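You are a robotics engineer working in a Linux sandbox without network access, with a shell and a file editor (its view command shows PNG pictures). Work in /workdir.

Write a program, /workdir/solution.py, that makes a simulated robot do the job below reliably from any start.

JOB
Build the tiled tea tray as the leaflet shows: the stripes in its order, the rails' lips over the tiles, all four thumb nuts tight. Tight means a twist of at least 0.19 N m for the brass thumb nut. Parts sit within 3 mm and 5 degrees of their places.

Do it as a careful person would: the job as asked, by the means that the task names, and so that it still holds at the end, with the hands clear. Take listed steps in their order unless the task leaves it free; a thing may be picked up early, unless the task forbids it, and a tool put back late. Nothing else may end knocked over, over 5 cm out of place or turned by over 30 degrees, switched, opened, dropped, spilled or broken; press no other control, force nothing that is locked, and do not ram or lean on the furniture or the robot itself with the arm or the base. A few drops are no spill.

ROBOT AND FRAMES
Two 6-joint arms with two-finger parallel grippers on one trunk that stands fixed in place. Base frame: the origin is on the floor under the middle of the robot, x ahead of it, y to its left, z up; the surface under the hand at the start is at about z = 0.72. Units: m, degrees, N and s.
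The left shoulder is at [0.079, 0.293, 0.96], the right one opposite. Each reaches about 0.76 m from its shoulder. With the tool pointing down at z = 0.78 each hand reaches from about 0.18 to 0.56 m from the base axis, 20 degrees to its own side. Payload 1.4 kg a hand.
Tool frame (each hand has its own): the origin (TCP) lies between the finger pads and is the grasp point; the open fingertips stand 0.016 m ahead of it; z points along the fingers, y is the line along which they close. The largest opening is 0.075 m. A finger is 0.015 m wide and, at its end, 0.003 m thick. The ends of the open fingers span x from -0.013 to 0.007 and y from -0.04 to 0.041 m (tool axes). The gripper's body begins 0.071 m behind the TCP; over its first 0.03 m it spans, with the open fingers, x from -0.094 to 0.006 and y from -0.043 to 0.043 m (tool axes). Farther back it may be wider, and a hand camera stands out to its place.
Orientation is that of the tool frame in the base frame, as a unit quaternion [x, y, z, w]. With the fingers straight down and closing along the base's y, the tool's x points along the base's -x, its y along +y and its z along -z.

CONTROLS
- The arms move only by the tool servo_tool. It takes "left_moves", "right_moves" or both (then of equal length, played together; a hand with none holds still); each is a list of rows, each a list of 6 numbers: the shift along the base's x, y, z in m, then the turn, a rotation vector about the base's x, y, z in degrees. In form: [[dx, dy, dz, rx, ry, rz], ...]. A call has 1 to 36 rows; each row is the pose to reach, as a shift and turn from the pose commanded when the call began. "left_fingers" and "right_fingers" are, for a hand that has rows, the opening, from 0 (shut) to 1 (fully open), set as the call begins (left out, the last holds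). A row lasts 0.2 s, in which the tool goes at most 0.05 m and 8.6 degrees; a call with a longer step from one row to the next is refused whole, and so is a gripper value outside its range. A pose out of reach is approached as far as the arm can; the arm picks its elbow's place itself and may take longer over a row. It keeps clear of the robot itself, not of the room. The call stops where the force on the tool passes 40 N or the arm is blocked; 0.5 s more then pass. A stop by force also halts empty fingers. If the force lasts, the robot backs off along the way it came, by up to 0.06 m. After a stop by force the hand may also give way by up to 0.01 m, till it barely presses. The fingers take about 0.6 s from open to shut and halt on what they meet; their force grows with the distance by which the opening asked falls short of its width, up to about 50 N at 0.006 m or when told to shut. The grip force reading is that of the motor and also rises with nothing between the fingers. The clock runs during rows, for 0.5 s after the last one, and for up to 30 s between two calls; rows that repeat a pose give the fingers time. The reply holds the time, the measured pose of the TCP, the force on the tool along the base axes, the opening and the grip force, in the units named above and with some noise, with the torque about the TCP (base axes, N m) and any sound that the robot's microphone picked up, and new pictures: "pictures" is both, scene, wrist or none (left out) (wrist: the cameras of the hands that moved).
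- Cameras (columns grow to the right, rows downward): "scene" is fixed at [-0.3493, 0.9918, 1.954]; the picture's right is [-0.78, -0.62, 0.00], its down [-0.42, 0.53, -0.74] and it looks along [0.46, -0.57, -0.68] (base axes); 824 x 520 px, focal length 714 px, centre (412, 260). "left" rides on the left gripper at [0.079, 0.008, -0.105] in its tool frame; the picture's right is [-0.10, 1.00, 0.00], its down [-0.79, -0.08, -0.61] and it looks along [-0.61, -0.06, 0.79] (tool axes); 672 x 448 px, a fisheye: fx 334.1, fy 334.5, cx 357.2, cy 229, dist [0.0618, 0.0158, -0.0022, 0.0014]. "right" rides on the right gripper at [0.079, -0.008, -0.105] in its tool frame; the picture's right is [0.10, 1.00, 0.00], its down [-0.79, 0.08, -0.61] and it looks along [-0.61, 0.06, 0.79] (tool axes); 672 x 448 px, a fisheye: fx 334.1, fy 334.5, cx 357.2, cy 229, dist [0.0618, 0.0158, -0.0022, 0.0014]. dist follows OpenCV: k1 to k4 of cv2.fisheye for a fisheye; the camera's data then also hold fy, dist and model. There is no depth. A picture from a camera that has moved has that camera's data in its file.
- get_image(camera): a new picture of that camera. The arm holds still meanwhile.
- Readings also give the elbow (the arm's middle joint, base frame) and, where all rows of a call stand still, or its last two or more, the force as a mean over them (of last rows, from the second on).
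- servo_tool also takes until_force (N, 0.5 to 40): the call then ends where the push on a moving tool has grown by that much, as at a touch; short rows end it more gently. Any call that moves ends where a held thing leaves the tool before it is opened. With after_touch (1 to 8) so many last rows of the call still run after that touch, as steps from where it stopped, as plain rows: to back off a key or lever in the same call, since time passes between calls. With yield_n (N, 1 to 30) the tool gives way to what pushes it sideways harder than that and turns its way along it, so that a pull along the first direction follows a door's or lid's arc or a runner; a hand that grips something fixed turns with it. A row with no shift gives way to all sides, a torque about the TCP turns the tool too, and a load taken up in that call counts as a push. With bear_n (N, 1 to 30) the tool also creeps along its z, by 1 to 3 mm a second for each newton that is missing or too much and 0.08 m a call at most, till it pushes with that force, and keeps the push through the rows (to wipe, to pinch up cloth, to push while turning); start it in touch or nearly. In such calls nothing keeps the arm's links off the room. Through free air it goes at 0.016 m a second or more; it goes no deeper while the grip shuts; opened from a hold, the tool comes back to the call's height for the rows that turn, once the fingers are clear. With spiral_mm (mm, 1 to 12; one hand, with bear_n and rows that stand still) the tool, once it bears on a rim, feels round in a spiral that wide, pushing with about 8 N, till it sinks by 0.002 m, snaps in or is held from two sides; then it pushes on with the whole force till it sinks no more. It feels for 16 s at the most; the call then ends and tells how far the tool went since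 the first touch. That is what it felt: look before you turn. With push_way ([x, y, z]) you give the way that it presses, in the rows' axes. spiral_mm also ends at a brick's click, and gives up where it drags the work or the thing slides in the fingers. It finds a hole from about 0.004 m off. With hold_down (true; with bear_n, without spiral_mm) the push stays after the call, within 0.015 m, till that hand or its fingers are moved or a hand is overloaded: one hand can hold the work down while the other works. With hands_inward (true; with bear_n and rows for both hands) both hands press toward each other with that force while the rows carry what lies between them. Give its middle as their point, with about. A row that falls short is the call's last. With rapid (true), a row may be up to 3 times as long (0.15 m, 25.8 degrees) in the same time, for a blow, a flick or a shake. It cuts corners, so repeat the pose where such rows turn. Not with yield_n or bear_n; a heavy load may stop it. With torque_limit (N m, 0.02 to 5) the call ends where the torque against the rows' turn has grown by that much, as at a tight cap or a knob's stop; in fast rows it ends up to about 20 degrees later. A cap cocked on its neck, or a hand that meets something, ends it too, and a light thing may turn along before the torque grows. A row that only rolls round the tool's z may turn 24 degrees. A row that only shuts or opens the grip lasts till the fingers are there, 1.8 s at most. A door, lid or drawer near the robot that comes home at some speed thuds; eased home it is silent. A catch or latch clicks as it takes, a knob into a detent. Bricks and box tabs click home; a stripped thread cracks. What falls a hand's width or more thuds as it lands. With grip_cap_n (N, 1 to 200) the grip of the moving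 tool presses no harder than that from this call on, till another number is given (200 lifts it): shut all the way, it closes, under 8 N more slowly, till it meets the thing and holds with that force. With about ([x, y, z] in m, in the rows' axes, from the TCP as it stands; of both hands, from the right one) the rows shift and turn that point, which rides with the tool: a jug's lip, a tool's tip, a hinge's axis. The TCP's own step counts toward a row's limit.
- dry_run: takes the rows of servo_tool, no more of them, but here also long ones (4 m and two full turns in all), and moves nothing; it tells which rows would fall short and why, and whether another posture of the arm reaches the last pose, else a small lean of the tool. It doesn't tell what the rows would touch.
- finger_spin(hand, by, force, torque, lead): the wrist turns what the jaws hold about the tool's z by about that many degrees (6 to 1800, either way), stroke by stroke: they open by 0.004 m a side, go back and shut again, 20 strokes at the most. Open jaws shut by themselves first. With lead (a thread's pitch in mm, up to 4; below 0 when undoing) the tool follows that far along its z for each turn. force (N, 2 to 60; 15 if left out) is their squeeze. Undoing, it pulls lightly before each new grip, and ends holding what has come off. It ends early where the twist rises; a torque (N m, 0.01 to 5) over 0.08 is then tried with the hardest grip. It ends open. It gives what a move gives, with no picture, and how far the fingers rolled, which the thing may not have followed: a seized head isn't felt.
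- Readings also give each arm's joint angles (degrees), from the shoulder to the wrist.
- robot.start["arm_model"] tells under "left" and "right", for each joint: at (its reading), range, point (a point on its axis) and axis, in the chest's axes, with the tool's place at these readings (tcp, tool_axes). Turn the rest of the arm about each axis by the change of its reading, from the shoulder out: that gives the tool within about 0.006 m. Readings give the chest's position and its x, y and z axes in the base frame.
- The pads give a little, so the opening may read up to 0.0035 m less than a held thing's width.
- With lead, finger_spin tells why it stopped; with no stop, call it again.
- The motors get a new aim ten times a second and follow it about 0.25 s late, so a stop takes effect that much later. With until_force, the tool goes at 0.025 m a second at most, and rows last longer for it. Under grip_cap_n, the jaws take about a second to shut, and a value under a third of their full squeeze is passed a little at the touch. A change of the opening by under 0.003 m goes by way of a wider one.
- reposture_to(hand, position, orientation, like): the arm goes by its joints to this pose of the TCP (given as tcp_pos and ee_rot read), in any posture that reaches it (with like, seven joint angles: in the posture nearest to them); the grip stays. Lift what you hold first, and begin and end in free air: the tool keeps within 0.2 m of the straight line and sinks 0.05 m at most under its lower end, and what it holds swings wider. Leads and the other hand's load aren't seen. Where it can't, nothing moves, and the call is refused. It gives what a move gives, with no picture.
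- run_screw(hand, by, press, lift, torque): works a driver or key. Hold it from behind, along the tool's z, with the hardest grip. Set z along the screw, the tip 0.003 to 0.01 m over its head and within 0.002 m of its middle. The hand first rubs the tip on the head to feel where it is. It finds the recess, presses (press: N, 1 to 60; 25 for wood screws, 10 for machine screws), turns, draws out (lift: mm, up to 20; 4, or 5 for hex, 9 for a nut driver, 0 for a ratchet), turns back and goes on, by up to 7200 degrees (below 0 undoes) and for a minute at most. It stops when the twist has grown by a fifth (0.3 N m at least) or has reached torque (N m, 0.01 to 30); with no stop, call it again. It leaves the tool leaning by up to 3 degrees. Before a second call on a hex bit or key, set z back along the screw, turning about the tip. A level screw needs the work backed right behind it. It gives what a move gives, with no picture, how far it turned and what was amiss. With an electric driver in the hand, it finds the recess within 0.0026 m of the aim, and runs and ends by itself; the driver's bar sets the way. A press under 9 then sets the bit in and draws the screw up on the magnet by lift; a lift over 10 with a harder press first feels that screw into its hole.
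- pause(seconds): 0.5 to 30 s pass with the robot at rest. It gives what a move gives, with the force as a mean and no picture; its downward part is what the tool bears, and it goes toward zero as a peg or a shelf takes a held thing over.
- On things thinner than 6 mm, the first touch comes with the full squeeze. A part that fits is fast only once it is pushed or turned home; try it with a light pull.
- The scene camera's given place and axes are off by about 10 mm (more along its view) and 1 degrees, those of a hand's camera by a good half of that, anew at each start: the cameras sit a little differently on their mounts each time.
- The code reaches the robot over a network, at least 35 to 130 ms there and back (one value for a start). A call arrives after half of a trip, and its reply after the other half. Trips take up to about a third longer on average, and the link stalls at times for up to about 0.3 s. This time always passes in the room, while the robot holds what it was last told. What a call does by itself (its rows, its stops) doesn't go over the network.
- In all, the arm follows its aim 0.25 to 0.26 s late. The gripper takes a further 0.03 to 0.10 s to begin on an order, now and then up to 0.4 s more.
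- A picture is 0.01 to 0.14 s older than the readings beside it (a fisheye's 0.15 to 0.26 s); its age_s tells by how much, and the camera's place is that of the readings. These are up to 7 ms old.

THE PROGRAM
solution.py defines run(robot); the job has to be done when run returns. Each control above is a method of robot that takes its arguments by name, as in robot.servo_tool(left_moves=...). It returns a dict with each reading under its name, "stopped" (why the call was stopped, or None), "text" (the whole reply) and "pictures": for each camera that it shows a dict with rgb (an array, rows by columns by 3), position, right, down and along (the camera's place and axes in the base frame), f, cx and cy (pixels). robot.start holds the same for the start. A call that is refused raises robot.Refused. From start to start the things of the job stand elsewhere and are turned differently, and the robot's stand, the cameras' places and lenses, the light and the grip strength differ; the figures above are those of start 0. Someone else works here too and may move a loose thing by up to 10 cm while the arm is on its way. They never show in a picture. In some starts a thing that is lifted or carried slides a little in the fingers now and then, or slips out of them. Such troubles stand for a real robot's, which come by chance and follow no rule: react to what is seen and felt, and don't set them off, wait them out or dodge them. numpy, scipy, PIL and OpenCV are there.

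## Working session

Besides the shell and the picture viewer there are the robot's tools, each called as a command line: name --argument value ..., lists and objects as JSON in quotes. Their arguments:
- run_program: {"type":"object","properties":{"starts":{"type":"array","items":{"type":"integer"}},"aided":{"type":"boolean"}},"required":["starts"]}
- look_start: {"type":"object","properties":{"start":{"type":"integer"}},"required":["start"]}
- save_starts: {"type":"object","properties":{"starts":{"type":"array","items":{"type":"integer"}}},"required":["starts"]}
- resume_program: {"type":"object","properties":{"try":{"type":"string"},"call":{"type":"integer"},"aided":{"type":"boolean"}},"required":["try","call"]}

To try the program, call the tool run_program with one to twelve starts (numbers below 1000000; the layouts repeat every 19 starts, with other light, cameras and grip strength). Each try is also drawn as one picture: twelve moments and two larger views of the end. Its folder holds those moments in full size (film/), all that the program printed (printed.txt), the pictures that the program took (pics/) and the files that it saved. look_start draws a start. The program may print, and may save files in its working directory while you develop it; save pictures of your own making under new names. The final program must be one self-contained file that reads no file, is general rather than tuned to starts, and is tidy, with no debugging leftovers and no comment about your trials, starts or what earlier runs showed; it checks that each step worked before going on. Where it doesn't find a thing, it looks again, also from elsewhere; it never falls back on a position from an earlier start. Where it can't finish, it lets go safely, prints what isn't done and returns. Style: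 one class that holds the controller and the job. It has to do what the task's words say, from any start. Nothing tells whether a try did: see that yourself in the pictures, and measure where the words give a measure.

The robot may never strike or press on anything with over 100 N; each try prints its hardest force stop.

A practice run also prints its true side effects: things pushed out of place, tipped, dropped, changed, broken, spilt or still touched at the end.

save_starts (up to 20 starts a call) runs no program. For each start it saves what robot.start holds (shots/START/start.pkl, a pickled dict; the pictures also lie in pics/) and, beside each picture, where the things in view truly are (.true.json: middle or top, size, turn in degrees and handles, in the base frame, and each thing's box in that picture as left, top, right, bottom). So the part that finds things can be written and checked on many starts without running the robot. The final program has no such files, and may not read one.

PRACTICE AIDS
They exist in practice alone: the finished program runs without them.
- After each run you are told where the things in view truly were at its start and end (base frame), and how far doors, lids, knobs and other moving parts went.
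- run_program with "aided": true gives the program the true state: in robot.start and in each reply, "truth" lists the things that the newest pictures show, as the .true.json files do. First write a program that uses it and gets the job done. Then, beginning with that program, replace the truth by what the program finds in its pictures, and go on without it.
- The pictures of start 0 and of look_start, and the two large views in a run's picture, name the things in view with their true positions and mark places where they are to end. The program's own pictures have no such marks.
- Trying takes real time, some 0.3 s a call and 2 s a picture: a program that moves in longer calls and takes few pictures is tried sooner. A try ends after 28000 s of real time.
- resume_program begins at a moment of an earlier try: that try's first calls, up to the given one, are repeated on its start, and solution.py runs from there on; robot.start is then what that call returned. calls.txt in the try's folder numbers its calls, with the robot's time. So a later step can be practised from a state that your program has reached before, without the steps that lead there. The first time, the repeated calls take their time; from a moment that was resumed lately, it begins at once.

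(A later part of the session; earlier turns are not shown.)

```bash
cd /workdir; wc -l src/*.py; ls w runs
```

```text
    92 src/a_geometry.py
    96 src/b_kit.py
   366 src/c_vision.py
   105 src/d_arm.py
   376 src/e_search.py
   128 src/e_touch.py
   273 src/f_controller.py
   285 src/g_handling.py
   350 src/h_job.py
   103 src/z_dev.py
  2174 total
runs:
002_start7
003_start0
004_start0
004_start13
004_start6
004_start7
005_start19
005_start20
005_start24
005_start31
005_start34
005_start36
006_start13
006_start18
006_start7
007_start18
007_start6
008_start18
008_start4
008_start6
008_start7
009_start40
009_start41
009_start42
009_start45
009_start46
009_start47
009_start48
009_start49
009_start51
009_start54
010_start48
011_start45

w:
V.pkl
V2.pkl
V3.pkl
a.png
b.png
b1.py
b2.py
b3.py
ba.py
ba2.py
ba3.py
c1.py
cal.py
cal2.py
cam_009_start51.pkl
col.py
ed.py
fing.pkl
fing.py
fing2.py
fit0.py
geo.py
j1.py
kin.py
l1.py
lay.py
layouts.txt
lib.py
m0.png
m1.png
m2.png
mock.py
mont.py
ov.py
p1.py
r1.py
r2.py
reach.py
reg.pkl
s1.py
s10.py
s11.py
s12.py
s13.py
s2.py
s3.py
s4.py
s5.py
s6.py
s7.py
s8.py
s9.py
show.py
sv.pkl
t1.py
t2.py
t3.py
t4.py
t5.py
t6.py
t7.py
u1.py
u2.py
u3.py
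u4.py
v.py
world0.pkl
world1.pkl
world10.pkl
world11.pkl
world12.pkl
world13.pkl
world15.pkl
world16.pkl
world17.pkl
world2.pkl
world3.pkl
world4.pkl
world5.pkl
world7.pkl
world8.pkl
world9.pkl
x1.py
x2.py
x3.py
x4.py
x5.py
x6.py
```

```bash
cd /workdir; cat src/a_geometry.py src/b_kit.py src/c_vision.py
```

```text
"""Builds the tiled tea tray: twelve tiles, two rails, two handle bars and four thumb nuts.

Parts are found and measured by fitting their outlines to the hand cameras' pictures.  The
arms' readings are corrected by a model that is fitted to pictures of the board at the start,
and again locally at every look.  Lengths are in m, angles in rad.
"""
import itertools
from types import SimpleNamespace as Record

import cv2
import numpy as np

MM, DEG = 0.001, np.pi / 180
TABLE = 0.72
SIDES = ('left', 'right')
UP = np.array([0.0, 0.0, 1.0])


# ---------------------------------------------------------------- poses (4 x 4 matrices)

def rigid(shift=(0, 0, 0), turn=(0, 0, 0)):
    pose = np.eye(4)
    pose[:3, :3] = cv2.Rodrigues(np.array(turn, float))[0]
    pose[:3, 3] = shift
    return pose


def flat_pose(x, y, z, yaw):
    return rigid((x, y, z), (0, 0, yaw))


def inverse(pose):
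    out = np.eye(4)
    out[:3, :3] = pose[:3, :3].T
    out[:3, 3] = -pose[:3, :3].T @ pose[:3, 3]
    return out


def apply(pose, points):
    return np.asarray(points) @ pose[:3, :3].T + pose[:3, 3]


def nudged(pose, step, pivot=None):
    """The pose shifted by step[:3] and turned by step[3:] about the pivot (its own origin)."""
    pivot = pose[:3, 3] if pivot is None else pivot
    motion = rigid(turn=step[3:])
    motion[:3, 3] = pivot + step[:3] - motion[:3, :3] @ pivot
    return motion @ pose


def difference(goal, pose, pivot=None):
    """The step with which nudged() takes the pose to the goal."""
    pivot, motion = pose[:3, 3] if pivot is None else pivot, goal @ inverse(pose)
    return np.r_[apply(motion, pivot) - pivot, cv2.Rodrigues(motion[:3, :3])[0].ravel()]


def raised(pose, height):
    return rigid(height * UP) @ pose


def yaw_of(pose):
    return np.arctan2(pose[1, 0], pose[0, 0])


def wrap(angle, period=2 * np.pi):
    return (angle + period / 2) % period - period / 2


def norm(vectors):
    return np.linalg.norm(vectors, axis=-1)


def unit(vectors):
    return vectors / np.maximum(norm(vectors), 1e-12)[..., None]


def without(things, *unwanted):
    return [thing for thing in things if not any(thing is other for other in unwanted)]


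def frame(axes, origin):
    """A pose from three roughly orthogonal axes."""
    u, _, vt = np.linalg.svd(np.array(axes, float).T)
    pose = rigid(origin)
    pose[:3, :3] = u @ vt
    return pose


def quaternion_pose(position, quaternion):
    vector, w = np.array(quaternion[:3], float), quaternion[3]
    return rigid(position, unit(vector) * 2 * np.arctan2(norm(vector), w))


# ---------------------------------------------------------------- the kit
# A part's frame has its origin in the middle of its underside, x along its length and z up.
# Colours are log brightness, pink against green and blue against yellow, relative to the table's wood.

COLOURS = {'walnut': (-0.75, 0.17, -0.02), 'mat': (-0.62, -0.24, 0.11), 'brass': (-0.5, -0.43, -0.9),
           'white': (0.33, 0.04, 0.20), 'beige': (0.08, 0.01, -0.05), 'grey': (-0.02, 0.05, 0.26),
           'black': (-1.05, 0.06, 0.20)}
WIDTHS = {'white': 0.030, 'beige': 0.030, 'grey': 0.016, 'black': 0.016}
STRIPES = ('white', 'grey', 'white', 'black', 'beige', 'black',
           'white', 'grey', 'beige', 'grey', 'white', 'black')  # the leaflet's, left to right
KIT = [('tile', colour) for colour in STRIPES] + [('rail', None)] * 2 + [('bar', None)] * 2 + [('nut', None)] * 4
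TILE_LENGTH, TILE_HEIGHT = 0.140, 0.010
POCKET, FLOOR, FRAME_TOP = 0.282, 0.010, 0.013
STUD_U, STUD_V, STUD_TOP, STUD_RADIUS = 0.153, 0.0825, 0.052, 0.0025
STUDS = [(u * STUD_U, v * STUD_V) for u in (-1, 1) for v in (-1, 1)]
RAIL_HEIGHT, BAR_HEIGHT = 0.014, 0.012
NUT_RADIUS, NUT_HEIGHT, NUT_RIM = 0.0128, 0.012, 0.009
MAT_HEIGHT = 0.008
HOLES = {'rail': (-STUD_U, STUD_U), 'bar': (-STUD_V, STUD_V), 'nut': (0.0,)}
CATCH = {'rail': 0.0018, 'bar': 0.0023, 'nut': 0.0013}  # how far off a hole still finds a stud's pointed tip


def polygon(corners, z, drop, colour, group=0):
    """Samples along a face's outline, given anticlockwise, with a wall of that drop below it.

    A row is: point (3), outward normal (3), drop, colour (3), group.  Sides along x are in
    the given group, sides along y in the next."""
    corners, rows = np.array(corners, float), []
    for a, b, wall in zip(corners, np.roll(corners, -1, 0), np.broadcast_to(drop, len(corners))):
        length, way = norm(b - a), unit(b - a)
        if length > 0.008:
            for s in np.linspace(0.0025, length - 0.0025, int(max(5, length / 0.008))):
                rows.append([*(a + s * way), z, way[1], -way[0], 0, wall, *COLOURS[colour],
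                             group + (abs(way[1]) > 0.7)])
    return np.array(rows)


def rectangle(half_x, half_y, y=0.0):
    return [(-half_x, y - half_y), (half_x, y - half_y), (half_x, y + half_y), (-half_x, y + half_y)]


def circle(x, y, z, radius, drop, colour, group, count=10):
    """Samples on a rim, as polygon() gives them; a negative radius makes it a hole."""
    return np.array([[x + radius * np.cos(a), y + radius * np.sin(a), z, np.cos(a), np.sin(a), 0,
                      drop, *COLOURS[colour], group] for a in np.arange(count) * 2 * np.pi / count])


def box(half_x, half_y, low, high, x=0.0, y=0.0):
    return [(x - half_x, y - half_y, low), (x + half_x, y + half_y, high)]


def make_part(kind, colour=None, pose=None):
    """A part of the kit, with its outline (for seeing) and its boxes (for hiding and touching).
    Its play is by how many mm its pose may be off."""
    if kind == 'tile':
        size = (TILE_LENGTH, WIDTHS[colour], TILE_HEIGHT)
        outline = [polygon(rectangle(size[0] / 2, size[1] / 2), size[2], size[2], colour)]
        boxes = [box(size[0] / 2, size[1] / 2, 0, size[2])]
    elif kind == 'rail':
        size, end, lip, side = (0.330, 0.023, RAIL_HEIGHT), 0.165, 0.141, 0.0115
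        corners = [(-end, -side), (end, -side), (end, side), (lip, side), (lip, side + 0.005),
                   (-lip, side + 0.005), (-lip, side), (-end, side)]
        drops = np.where(np.arange(8) == 4, 0.006, RAIL_HEIGHT)
        outline = [polygon(corners, RAIL_HEIGHT, drops, 'walnut')]
        outline += [circle(x, 0, RAIL_HEIGHT, -0.00355, 0, 'walnut', 2) for x in (-STUD_U, STUD_U)]
        boxes = [box(end, side, 0, RAIL_HEIGHT), box(lip, 0.0025, 0.008, RAIL_HEIGHT, y=side + 0.0025)]
    elif kind == 'bar':
        size = (0.188, 0.023, BAR_HEIGHT)
        outline = [polygon(rectangle(0.094, 0.0115), BAR_HEIGHT, BAR_HEIGHT, 'walnut')]
        outline += [circle(x, 0, BAR_HEIGHT, -0.0039, 0, 'walnut', 2) for x in (-STUD_V, STUD_V)]
        boxes = [box(0.094, 0.0115, 0, BAR_HEIGHT), box(0.045, 0.004, 0.033, 0.041)]
        boxes += [box(0.004, 0.004, BAR_HEIGHT, 0.041, x=x) for x in (-0.042, 0.042)]
    elif kind == 'nut':
        size = (2 * NUT_RADIUS, 2 * NUT_RADIUS, NUT_HEIGHT)
        outline = [circle(0, 0, NUT_HEIGHT, NUT_RADIUS, NUT_RIM, 'brass', 0, 24),
                   circle(0, 0, NUT_HEIGHT, -0.0029, 0, 'brass', 1, 8)]
        boxes = [box(x * NUT_RADIUS, y * NUT_RADIUS, 0, NUT_HEIGHT) for x, y in ((0.9, 0.42), (0.42, 0.9), (0.7, 0.7))]
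    else:
        size = (0.330, 0.188, FRAME_TOP)
        outline = [polygon(rectangle(0.165, 0.094), FRAME_TOP, FRAME_TOP, 'walnut'),
                   polygon(rectangle(0.035, 0.009, y=-0.056), FLOOR + 0.0002, 0, 'white', 2)]
        boxes = [box(0.165, 0.094, 0, FLOOR)]
        boxes += [box(0.165, 0.0115, 0, FRAME_TOP, y=y) for y in (-STUD_V, STUD_V)]
        boxes += [box(0.012, 0.094, 0, FRAME_TOP, x=x) for x in (-STUD_U, STUD_U)]
        boxes += [box(STUD_RADIUS, STUD_RADIUS, FLOOR, STUD_TOP, x, y) for x, y in STUDS]
    return Record(kind=kind, colour=colour, size=np.array(size), outline=np.vstack(outline),
                  boxes=np.array(boxes), pose=pose, place=None, merit=0.0,
                  play=0.0 if kind == 'board' else 1.5)


def stripe_place(index):
    """A tile's pose on the board; the pocket's slack is shared between the gaps and the two ends."""
    widths = [WIDTHS[colour] for colour in STRIPES]
    u = sum(widths[:index]) + widths[index] / 2 - sum(widths) / 2 + (index - 5.5) * 0.35 * MM
    return flat_pose(u, 0, FLOOR, np.pi / 2)

# ---------------------------------------------------------------- pictures

FINGER_Z = np.array([-68, -50, -40, -30, -20, -10, -5, 0, 4, 8, 12, 16]) * MM
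FINGER_THICKNESS = np.array([31, 23.7, 19.6, 15.45, 11.25, 7.25, 6.5, 5.6, 4.9, 4.2, 3.5, 2.7]) * MM
FINGER_BACK = -np.array([80, 65, 56.5, 47.4, 38.6, 29.7, 25.1, 20.7, 16.9, 12.2, 7.7, 3.2]) * MM
FINGER_FRONT, TIP = 0.006, 0.016
CONTRAST = np.array([[0.3, 0.4, 0.3], [1.6, -1.6, 0.0], [0.0, -1.2, 1.2]], np.float32)


def camera_pose(picture):
    return frame([picture['right'], picture['down'], picture['along']], picture['position'])


def make_view(picture, pose, wood):
    """A picture with its lens, its camera's pose and the colour that the table has in it."""
    image = cv2.GaussianBlur(np.asarray(picture['rgb']), (0, 0), 0.6)
    return Record(image=image, wood=np.asarray(wood, np.float32), pose=pose,
                  focal=np.array([picture['f'], picture.get('fy', picture['f'])]),
                  centre=np.array([picture['cx'], picture['cy']]), dist=picture.get('dist'),
                  clear=np.ones(image.shape[:2], np.uint8))


def to_pixels(view, local):
    """Pixels of points given in the camera's frame."""
    if view.dist is None:
        return local[..., :2] / np.maximum(local[..., 2:], 1e-3) * view.focal + view.centre
    radius = np.maximum(np.hypot(local[..., 0], local[..., 1]), 1e-9)
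    angle, k = np.minimum(np.arctan2(radius, local[..., 2]), 1.6), view.dist
    square = angle * angle
    bent = angle * (1 + square * (k[0] + square * (k[1] + square * (k[2] + square * k[3]))))
    return local[..., :2] * (bent / radius)[..., None] * view.focal + view.centre


def project(view, points):
    return to_pixels(view, (points - view.pose[:3, 3]) @ view.pose[:3, :3])


def sample(image, pixels, nearest=False):
    """The image's values at any array of pixels; zero outside of it."""
    grid = pixels.astype(np.float32).reshape(len(pixels), -1, 2)
    values = cv2.remap(image, grid, None, cv2.INTER_NEAREST if nearest else cv2.INTER_LINEAR)
    return values.reshape(pixels.shape[:-1] + image.shape[2:])


def balanced(view, rgb):
    """Colours scaled so that the table's wood is 1 in each channel."""
    return (rgb.astype(np.float32) + 4) / view.wood


def log_colour(rgb):
    logs = np.log(np.maximum(rgb, 0.01))
    return logs @ np.array([[0, 1, 0], [1, -1.7, 0.7], [0, -1, 1]], np.float32).T


def likeness(colour, wanted, spread=(0.7, 0.07, 0.2)):
    """From 0 to 1: how like the wanted log colour these are, in light or in shadow."""
    scaled = (colour - np.asarray(wanted, np.float32)) / np.asarray(spread, np.float32)
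    return np.exp(-0.5 * (scaled * scaled).sum(-1))


def mask_hand(view, tool, gap):
    """Marks the pixels that the hand's own fingers and body cover."""
    front = np.full_like(FINGER_Z, FINGER_FRONT)
    hulls = [[(x, y, z) for x in (-0.09, FINGER_FRONT) for y in np.linspace(-0.05, 0.05, 9)
              for z in (-0.066, -0.11)]]
    for side in (-1, 1):
        hulls.append(np.vstack([np.c_[x, side * (gap / 2 + y), FINGER_Z] for x, y in
                                ((front, 0 * front), (FINGER_BACK, 0 * front), (front, FINGER_THICKNESS))]))
    covered = np.zeros_like(view.clear)
    for hull in hulls:
        pixels = np.round(project(view, apply(tool, hull))).astype(np.int32)
        cv2.fillConvexPoly(covered, cv2.convexHull(pixels), 1)
    covered[[0, -1]] = covered[:, [0, -1]] = 1
    view.clear = 1 - cv2.dilate(covered, np.ones((7, 7), np.uint8))


def mask_part(view, part):
    """Marks the pixels that a part covers."""
    covered = np.zeros_like(view.clear)
    for low, high in part.boxes:
        cuts = np.linspace(low[0], high[0], 2 + int((high[0] - low[0]) / 0.03))
        for ends in zip(cuts, cuts[1:]):
            corners = apply(part.pose, list(itertools.product(ends, (low[1], high[1]), (low[2], high[2]))))
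            cv2.fillConvexPoly(covered, cv2.convexHull(np.round(project(view, corners)).astype(np.int32)), 1)
    view.clear = view.clear * (1 - cv2.dilate(covered, np.ones((7, 7), np.uint8)))


def hidden(points, eye, parts):
    """Which of the points lie behind a part's box, as seen from the eye."""
    frames = np.array([inverse(part.pose) for part in parts for _ in part.boxes])
    boxes = np.concatenate([part.boxes for part in parts])
    start = points @ frames[:, :3, :3].transpose(0, 2, 1) + frames[:, None, :3, 3]
    ray = (frames[:, :3, :3] @ eye + frames[:, :3, 3])[:, None] - start + 1e-9
    low, high = (boxes[:, :1] + 3e-4 - start) / ray, (boxes[:, 1:] - 3e-4 - start) / ray
    enter, leave = np.minimum(low, high).max(-1), np.maximum(low, high).min(-1)
    return ((leave > np.maximum(enter, 0)) & (enter < 1)).any(0)


def visible_outline(view, part, others):
    """The samples of a part's edges that the view shows, in the base frame."""
    rows, eye = part.outline, apply(inverse(part.pose), view.pose[:3, 3])
    top, out, drop = rows[:, :3], rows[:, 3:6], rows[:, 6:7]
    along = np.cross(UP, out)
    across = eye - top - ((eye - top) * along).sum(1)[:, None] * along
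    wall = np.maximum(view.focal[0] * drop[:, 0] * (unit(across) * out).sum(1) / norm(eye - top), 0)
    thin, wide = wall < 3, wall >= 3
    points = [top - 0.4 * drop * UP * (thin & (wall > 0))[:, None], (top - drop * UP)[wide]]
    tangents, inward = [along, along[wide]], [-out, np.tile(UP, (wide.sum(), 1))]
    noise = [np.where(thin, 0.4 + 0.3 * wall, 0.5), np.full(wide.sum(), 0.9)]
    colours, groups = [rows[:, 7:10], rows[wide, 7:10]], [rows[:, 10], np.full(wide.sum(), -1)]
    if part.kind == 'board':
        for stud in STUDS:
            sight = np.r_[eye[:2] - stud, 0]
            if norm(sight) > 0.3 * (eye[2] - STUD_TOP):
                side = np.repeat([[1], [-1]], 7, 0) * unit(np.cross(UP, sight))
                heights = np.tile(np.linspace(FRAME_TOP + 0.004, STUD_TOP - 0.004, 7), 2)
                points.append(np.r_[stud, 0] + heights[:, None] * UP + STUD_RADIUS * side)
                tangents.append(np.tile(UP, (14, 1)))
                inward.append(-side)
                noise.append(np.full(14, 0.5))
                colours.append(np.tile(COLOURS['brass'], (14, 1)))
                groups.append(np.full(14, 4))
    points, turn = apply(part.pose, np.vstack(points)), part.pose[:3, :3].T
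    keep = sample(view.clear, project(view, points), True) > 0
    if keep.any():
        close = [other for other in others if norm(other.pose[:3, 3] - part.pose[:3, 3])
                 < (other.size[0] + part.size[0]) / 2 + 4 * other.boxes[..., 2].max()]
        keep[keep] = ~hidden(points[keep], view.pose[:3, 3], [part, *close])
    return Record(points=points[keep], tangents=np.vstack(tangents)[keep] @ turn,
                  inward=np.vstack(inward)[keep] @ turn, noise=np.concatenate(noise)[keep],
                  colours=np.vstack(colours)[keep], groups=np.concatenate(groups)[keep])


def find_edges(view, edge, reach):
    """Looks across each sample, by so many pixels, and notes the strongest steps of colour."""
    offsets = np.vstack([np.zeros(3), np.eye(3) * 1e-4])[:, None]
    pixels, *shifted = project(view, edge.points + offsets)
    slopes = np.stack([(other - pixels) / 1e-4 for other in shifted], -1)
    along = unit(np.einsum('nij,nj->ni', slopes, edge.tangents))
    across = np.c_[-along[:, 1], along[:, 0]]
    slope = np.einsum('ni,nij->nj', across, slopes)
    outward = -np.sign((slope * edge.inward).sum(1))[:, None]
    across, edge.slope = across * outward, slope * outward
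    steps = np.arange(-reach - 2.5, reach + 2.6, 0.5)
    line = pixels[:, None] + steps[:, None] * across[:, None]
    profile = sum(balanced(view, sample(view.image, line + k * along[:, None])) for k in (-1.5, 0, 1.5)) / 3
    jump = norm((profile[:, 4:] - profile[:, :-4]) @ CONTRAST.T)
    before, here, after = jump[:, 2:-4], jump[:, 3:-3], jump[:, 4:-2]
    contrast = here / (profile[:, :-10].mean(-1) / 2 + profile[:, 10:].mean(-1) / 2 + 0.15)
    spread = np.where(edge.colours[:, None, 2:] < -0.5, (1.0, 0.3, 0.45), (1.0, 0.09, 0.3))
    own = likeness(log_colour(profile[:, :-10]), edge.colours[:, None], spread)
    strength = (here >= before) * (here > after) * contrast ** 2 / (contrast ** 2 + 0.012)
    strength *= (0.35 + 0.65 * own) * sample(view.clear, line[:, 5:-5], True)
    place = steps[5:-5] + 0.25 * (after - before) / np.maximum(2 * here - before - after, 1e-9)
    best = np.argsort(-strength, 1)[:, :2 + int(reach) // 3]
    edge.peaks, edge.strength = np.take_along_axis(place, best, 1), np.take_along_axis(strength, best, 1)
    return edge


def measure(view, part, others, reach):
    """The part's edges in the view; None if it is out of sight or too far off to tell much."""
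    if norm(view.pose[:3, 3] - part.pose[:3, 3]) > 0.42 + 0.6 * part.size[0]:
        return None
    edge = visible_outline(view, part, others)
    return find_edges(view, edge, reach) if len(edge.points) else None


def response(edge, pivot):
    """How far, in pixels, each sample moves across its edge for a step of nudged()."""
    return np.c_[edge.slope, np.cross(edge.points - pivot, edge.slope)]


def agreement(edge, width, shift=0.0):
    """For each sample: the weight of the best step near it, and where that step lies."""
    weight = edge.strength * np.exp(-0.5 * ((edge.peaks - shift) / width) ** 2)
    best = weight.argmax(1)[:, None]
    return np.take_along_axis(weight, best, 1)[:, 0], np.take_along_axis(edge.peaks, best, 1)[:, 0]


def best_guess(score, size, count=300, rounds=5):
    """Maximises score(guesses, round) over a vector with a standard normal prior, by sampling."""
    random = np.random.default_rng(0)
    guesses = random.normal(size=(3 * count, size)) * random.uniform(0.2, 1.3, (3 * count, 1))
    for index in range(rounds):
        best = guesses[np.argsort(-score(guesses, index))[:12]]
        jitter = random.normal(size=(count, size)) * (random.random((count, size)) < 0.7)
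        guesses = np.vstack([best, best[random.integers(12, size=count)] + jitter * 0.5 * 0.55 ** index])
    return best[0]


def search_step(edges, pivot, freedom, reach):
    """The step, within the freedom (columns of standard deviations), that best meets the edges."""
    moves = np.vstack([response(edge, pivot) for edge in edges]) @ freedom
    grid = np.arange(-reach - 2, reach + 2.1, 0.5)
    rows = np.arange(len(moves)) * len(grid)

    def score(guesses, index):
        width = max(1.0, 0.2 * reach * 0.7 ** index)
        table = np.vstack([(edge.strength[:, :, None] * np.exp(
            -0.5 * ((edge.peaks[:, :, None] - grid) / width) ** 2)).max(1) for edge in edges])
        cells = np.clip((guesses @ moves.T - grid[0]) * 2 + 0.5, 0, len(grid) - 1).astype(int)
        return table.ravel()[cells + rows].sum(1) - 0.4 * (guesses ** 2).sum(1)

    return freedom @ best_guess(score, freedom.shape[1])


def movable(thing, freedom, pivot=None, expected=None):
    """A view or part that a fit may move, by its freedom, from the pose that is expected of it."""
    pivot = thing.pose[:3, 3].copy() if pivot is None else pivot
    return thing, freedom, pivot, thing.pose if expected is None else expected


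def polish(views, parts, free, others=(), widths=(1.6, 1.1, 0.9)):
    """Moves the movable views and parts till the outlines lie on the edges.
    Returns the information matrix of the fit."""
    starts = np.cumsum([0] + [freedom.shape[1] for _, freedom, _, _ in free])
    total = np.concatenate([np.linalg.pinv(freedom) @ difference(thing.pose, origin, pivot)
                            for thing, freedom, pivot, origin in free])
    for width in widths:
        information, pull = np.eye(len(total)), -total
        for view in views:
            for part in parts:
                edge = measure(view, part, [p for p in (*parts, *others) if p is not part], 3)
                if edge is None:
                    continue
                weight, offset = agreement(edge, width)
                weight = weight / (edge.noise ** 2 * 2)
                rows = np.zeros((len(weight), len(total)))
                for (thing, freedom, pivot, _), start in zip(free, starts):
                    if thing is view or thing is part:
                        sign = -1 if thing is view else 1
                        rows[:, start:start + freedom.shape[1]] = sign * response(edge, pivot) @ freedom
                information += rows.T @ (rows * weight[:, None])
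                pull += rows.T @ (weight * offset)
        total = total + np.linalg.solve(information, pull)
        for (thing, freedom, pivot, origin), start in zip(free, starts):
            thing.pose = nudged(origin, freedom @ total[start:start + freedom.shape[1]], pivot)
    return information


def freedom_of(*deviations, axes=np.eye(3)):
    """Columns for the shifts (mm) and turns (degrees) that are not zero, along the given axes."""
    scaled = np.kron(np.eye(2), axes[:3, :3]) * np.array(deviations) * np.repeat([MM, DEG], 3)
    return scaled[:, np.array(deviations) > 0]


def support(views, part, others=(), width=1.3):
    """How well each group of a part's edges is seen where it is expected: {group: (share, count)}."""
    edges = [edge for edge in (measure(view, part, others, 3) for view in views) if edge]
    if not edges:
        return {}
    weight = np.concatenate([agreement(edge, width * edge.noise[:, None] / 0.45)[0] for edge in edges])
    groups = np.concatenate([edge.groups for edge in edges])
    return {int(g): (weight[groups == g].mean(), int((groups == g).sum())) for g in np.unique(groups) if g >= 0}


def register(view, anchors, others, freedom, pivot, reach):
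    """Moves the view, within its freedom, till the anchors' outlines lie on its edges.
    Returns how well they then do, from 0 to 1, or None if too little of them is in sight."""
    def edges(reach):
        return list(filter(None, (measure(view, thing, without(others, thing), reach) for thing in anchors)))

    found, camera = edges(reach), movable(view, freedom, pivot)
    if sum(len(edge.points) for edge in found) < 20:
        return None
    view.pose = nudged(view.pose, -search_step(found, pivot, freedom, reach), pivot)
    polish([view], anchors, [camera], without(others, *anchors), (2.0, 1.2))
    weights = np.concatenate([[0.0]] + [agreement(edge, 1.3)[0][edge.groups >= 0] for edge in edges(3)])
    return weights.mean()


def wood_colour(picture):
    """The table's colour in a picture: the commonest bright, warm colour."""
    rgb = np.asarray(picture['rgb'], np.float32)[::3, ::3].reshape(-1, 3) + 4
    colour = log_colour(rgb)
    warm = (np.abs(colour[:, 2] + 0.37) < 0.17) & (np.abs(colour[:, 1] + 0.07) < 0.13)
    warm &= colour[:, 0] > np.percentile(colour[warm, 0], 80) - 0.3
    return np.median(rgb[warm], 0)


def ground_grid(low, high, z, step):
    xs, ys = np.arange(low[0], high[0], step), np.arange(low[1], high[1], step)
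    return np.stack(np.broadcast_arrays(xs[:, None], ys[None, :], z), -1)


def walnut_in(colour):
    return likeness(colour, COLOURS['walnut'], (0.8, 0.07, 0.28))


def lock_on_board(view, board, freedom):
    """Moves a view that may be far off, till the board lies on the walnut patch nearest to it.
    Returns the information matrix of the view's pose and how well the board's edges then show."""
    patches = (walnut_in(log_colour(balanced(view, cv2.GaussianBlur(view.image, (0, 0), 1.2)))) > 0.3).astype(np.uint8) * view.clear
    patches = cv2.connectedComponents(cv2.morphologyEx(patches, cv2.MORPH_OPEN, np.ones((5, 5))))[1]
    inner = apply(board.pose, ground_grid((-0.15, -0.08), (0.151, 0.081), FLOOR, 0.01))
    hits = np.bincount(sample(patches.astype(np.float32), project(view, inner), True).astype(int).ravel())
    if len(hits) < 2:
        return None, 0.0
    patch = (patches == 1 + hits[1:].argmax()).astype(np.uint8)
    patch = cv2.fillConvexPoly(patch, cv2.convexHull(cv2.findNonZero(patch)), 1)
    border = (patch - cv2.erode(patch, np.ones((3, 3)))) * cv2.erode(view.clear, np.ones((13, 13)))
    inward = cv2.distanceTransform(1 - border, cv2.DIST_L2, 5) * (2.0 * patch - 1).astype(np.float32)
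    origin, pivot, total = view.pose, view.pose[:3, 3].copy(), np.zeros(freedom.shape[1])
    for width in (40, 40, 30, 20, 14, 10, 7, 5, 4, 3):
        edge = measure(view, board, [], 1)
        if edge is None:
            return None, 0.0
        offset = sample(inward, project(view, edge.points))
        weight = np.isin(edge.groups, (0, 1)) / (width ** 2 + offset ** 2)
        rows = -response(edge, pivot) @ freedom
        total += np.linalg.solve(np.eye(len(total)) + rows.T @ (rows * weight[:, None]),
                                 rows.T @ (weight * offset) - total)
        view.pose = nudged(origin, freedom @ total, pivot)
    edge, middle = measure(view, board, [], 7), board.pose[:3, 3]
    if edge is None:
        return None, 0.0
    view.pose = nudged(view.pose, -search_step([edge], middle, freedom_of(2, 2, 2, 0.7, 0.7, 0.4), 7), middle)
    freedom = freedom_of(10, 10, 10, 3, 3, 3)
    information = polish([view], [board], [movable(view, freedom)], widths=(2, 1.5, 1.1, 0.9))
    shares = [share for share, _ in support([view], board).values()]
    scale = np.linalg.inv(freedom)
    return scale.T @ information @ scale, np.mean(shares) if len(shares) > 3 else 0.0


def finger_outline(gap):
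    """The edges of the open fingers that their camera sees, in the tool's frame."""
    points, tangents, inward = [], [], []
    for side in (-1, 1):
        z = np.linspace(-0.048, 0.0145, 40)
        thickness, back = np.interp(z, FINGER_Z, FINGER_THICKNESS), np.interp(z, FINGER_Z, FINGER_BACK)
        curves = [(np.c_[np.full(40, FINGER_FRONT), side * (gap / 2 + thickness), z], (0, -side, 0)),
                  (np.c_[back, side * (gap / 2 - 0.0004 + 0.0554 * (TIP - z)), z][6:], (1, 0, 0)),
                  (np.array([(FINGER_FRONT, side * (gap / 2 + y), TIP) for y in np.linspace(0.001, 0.002, 5)]),
                   (0, 0, -1))]
        for curve, way in curves:
            points.append(curve)
            tangents.append(unit(np.gradient(curve, axis=0)))
            inward.append(np.tile(way, (len(curve), 1)))
    points = np.vstack(points)
    return Record(points=points, tangents=np.vstack(tangents), inward=np.vstack(inward),
                  colours=np.tile((-1.7, 0.04, 0.2), (len(points), 1)))


def fit_mount(view, gap):
    """The camera's true pose in the tool's frame.  The view is a mean of pictures with open
    fingers, and its pose the nominal mount."""
    edge, nominal = finger_outline(gap), view.pose
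    shade = cv2.GaussianBlur(np.clip(np.log(balanced(view, view.image)[..., 0]), -1.7, -0.7), (0, 0), 2)
    inside, outside = (edge.points + d * edge.inward for d in (0.0015, -0.0025))
    shifts = np.eye(3) * 0.008

    def score(guesses, _):
        moved = (guesses @ shifts)[:, None]
        step = sample(shade, project(view, outside - moved)) - sample(shade, project(view, inside - moved))
        return step.sum(1) - 0.5 * (guesses ** 2).sum(1)

    freedom = freedom_of(10, 10, 10, 0.5, 0.5, 0.5)
    total = np.r_[best_guess(score, 3, 400, 6) @ shifts / 0.010, 0, 0, 0]
    for width in (4, 3, 2, 1.5, 1, 1):
        view.pose = nudged(nominal, freedom @ total)
        weight, offset = agreement(find_edges(view, edge, 2 * width + 1), width)
        rows = -response(edge, view.pose[:3, 3]) @ freedom
        total += np.linalg.solve(np.eye(6) + rows.T @ (rows * weight[:, None]), rows.T @ (weight * offset) - total)
    return nudged(nominal, freedom @ total), weight.mean()
```

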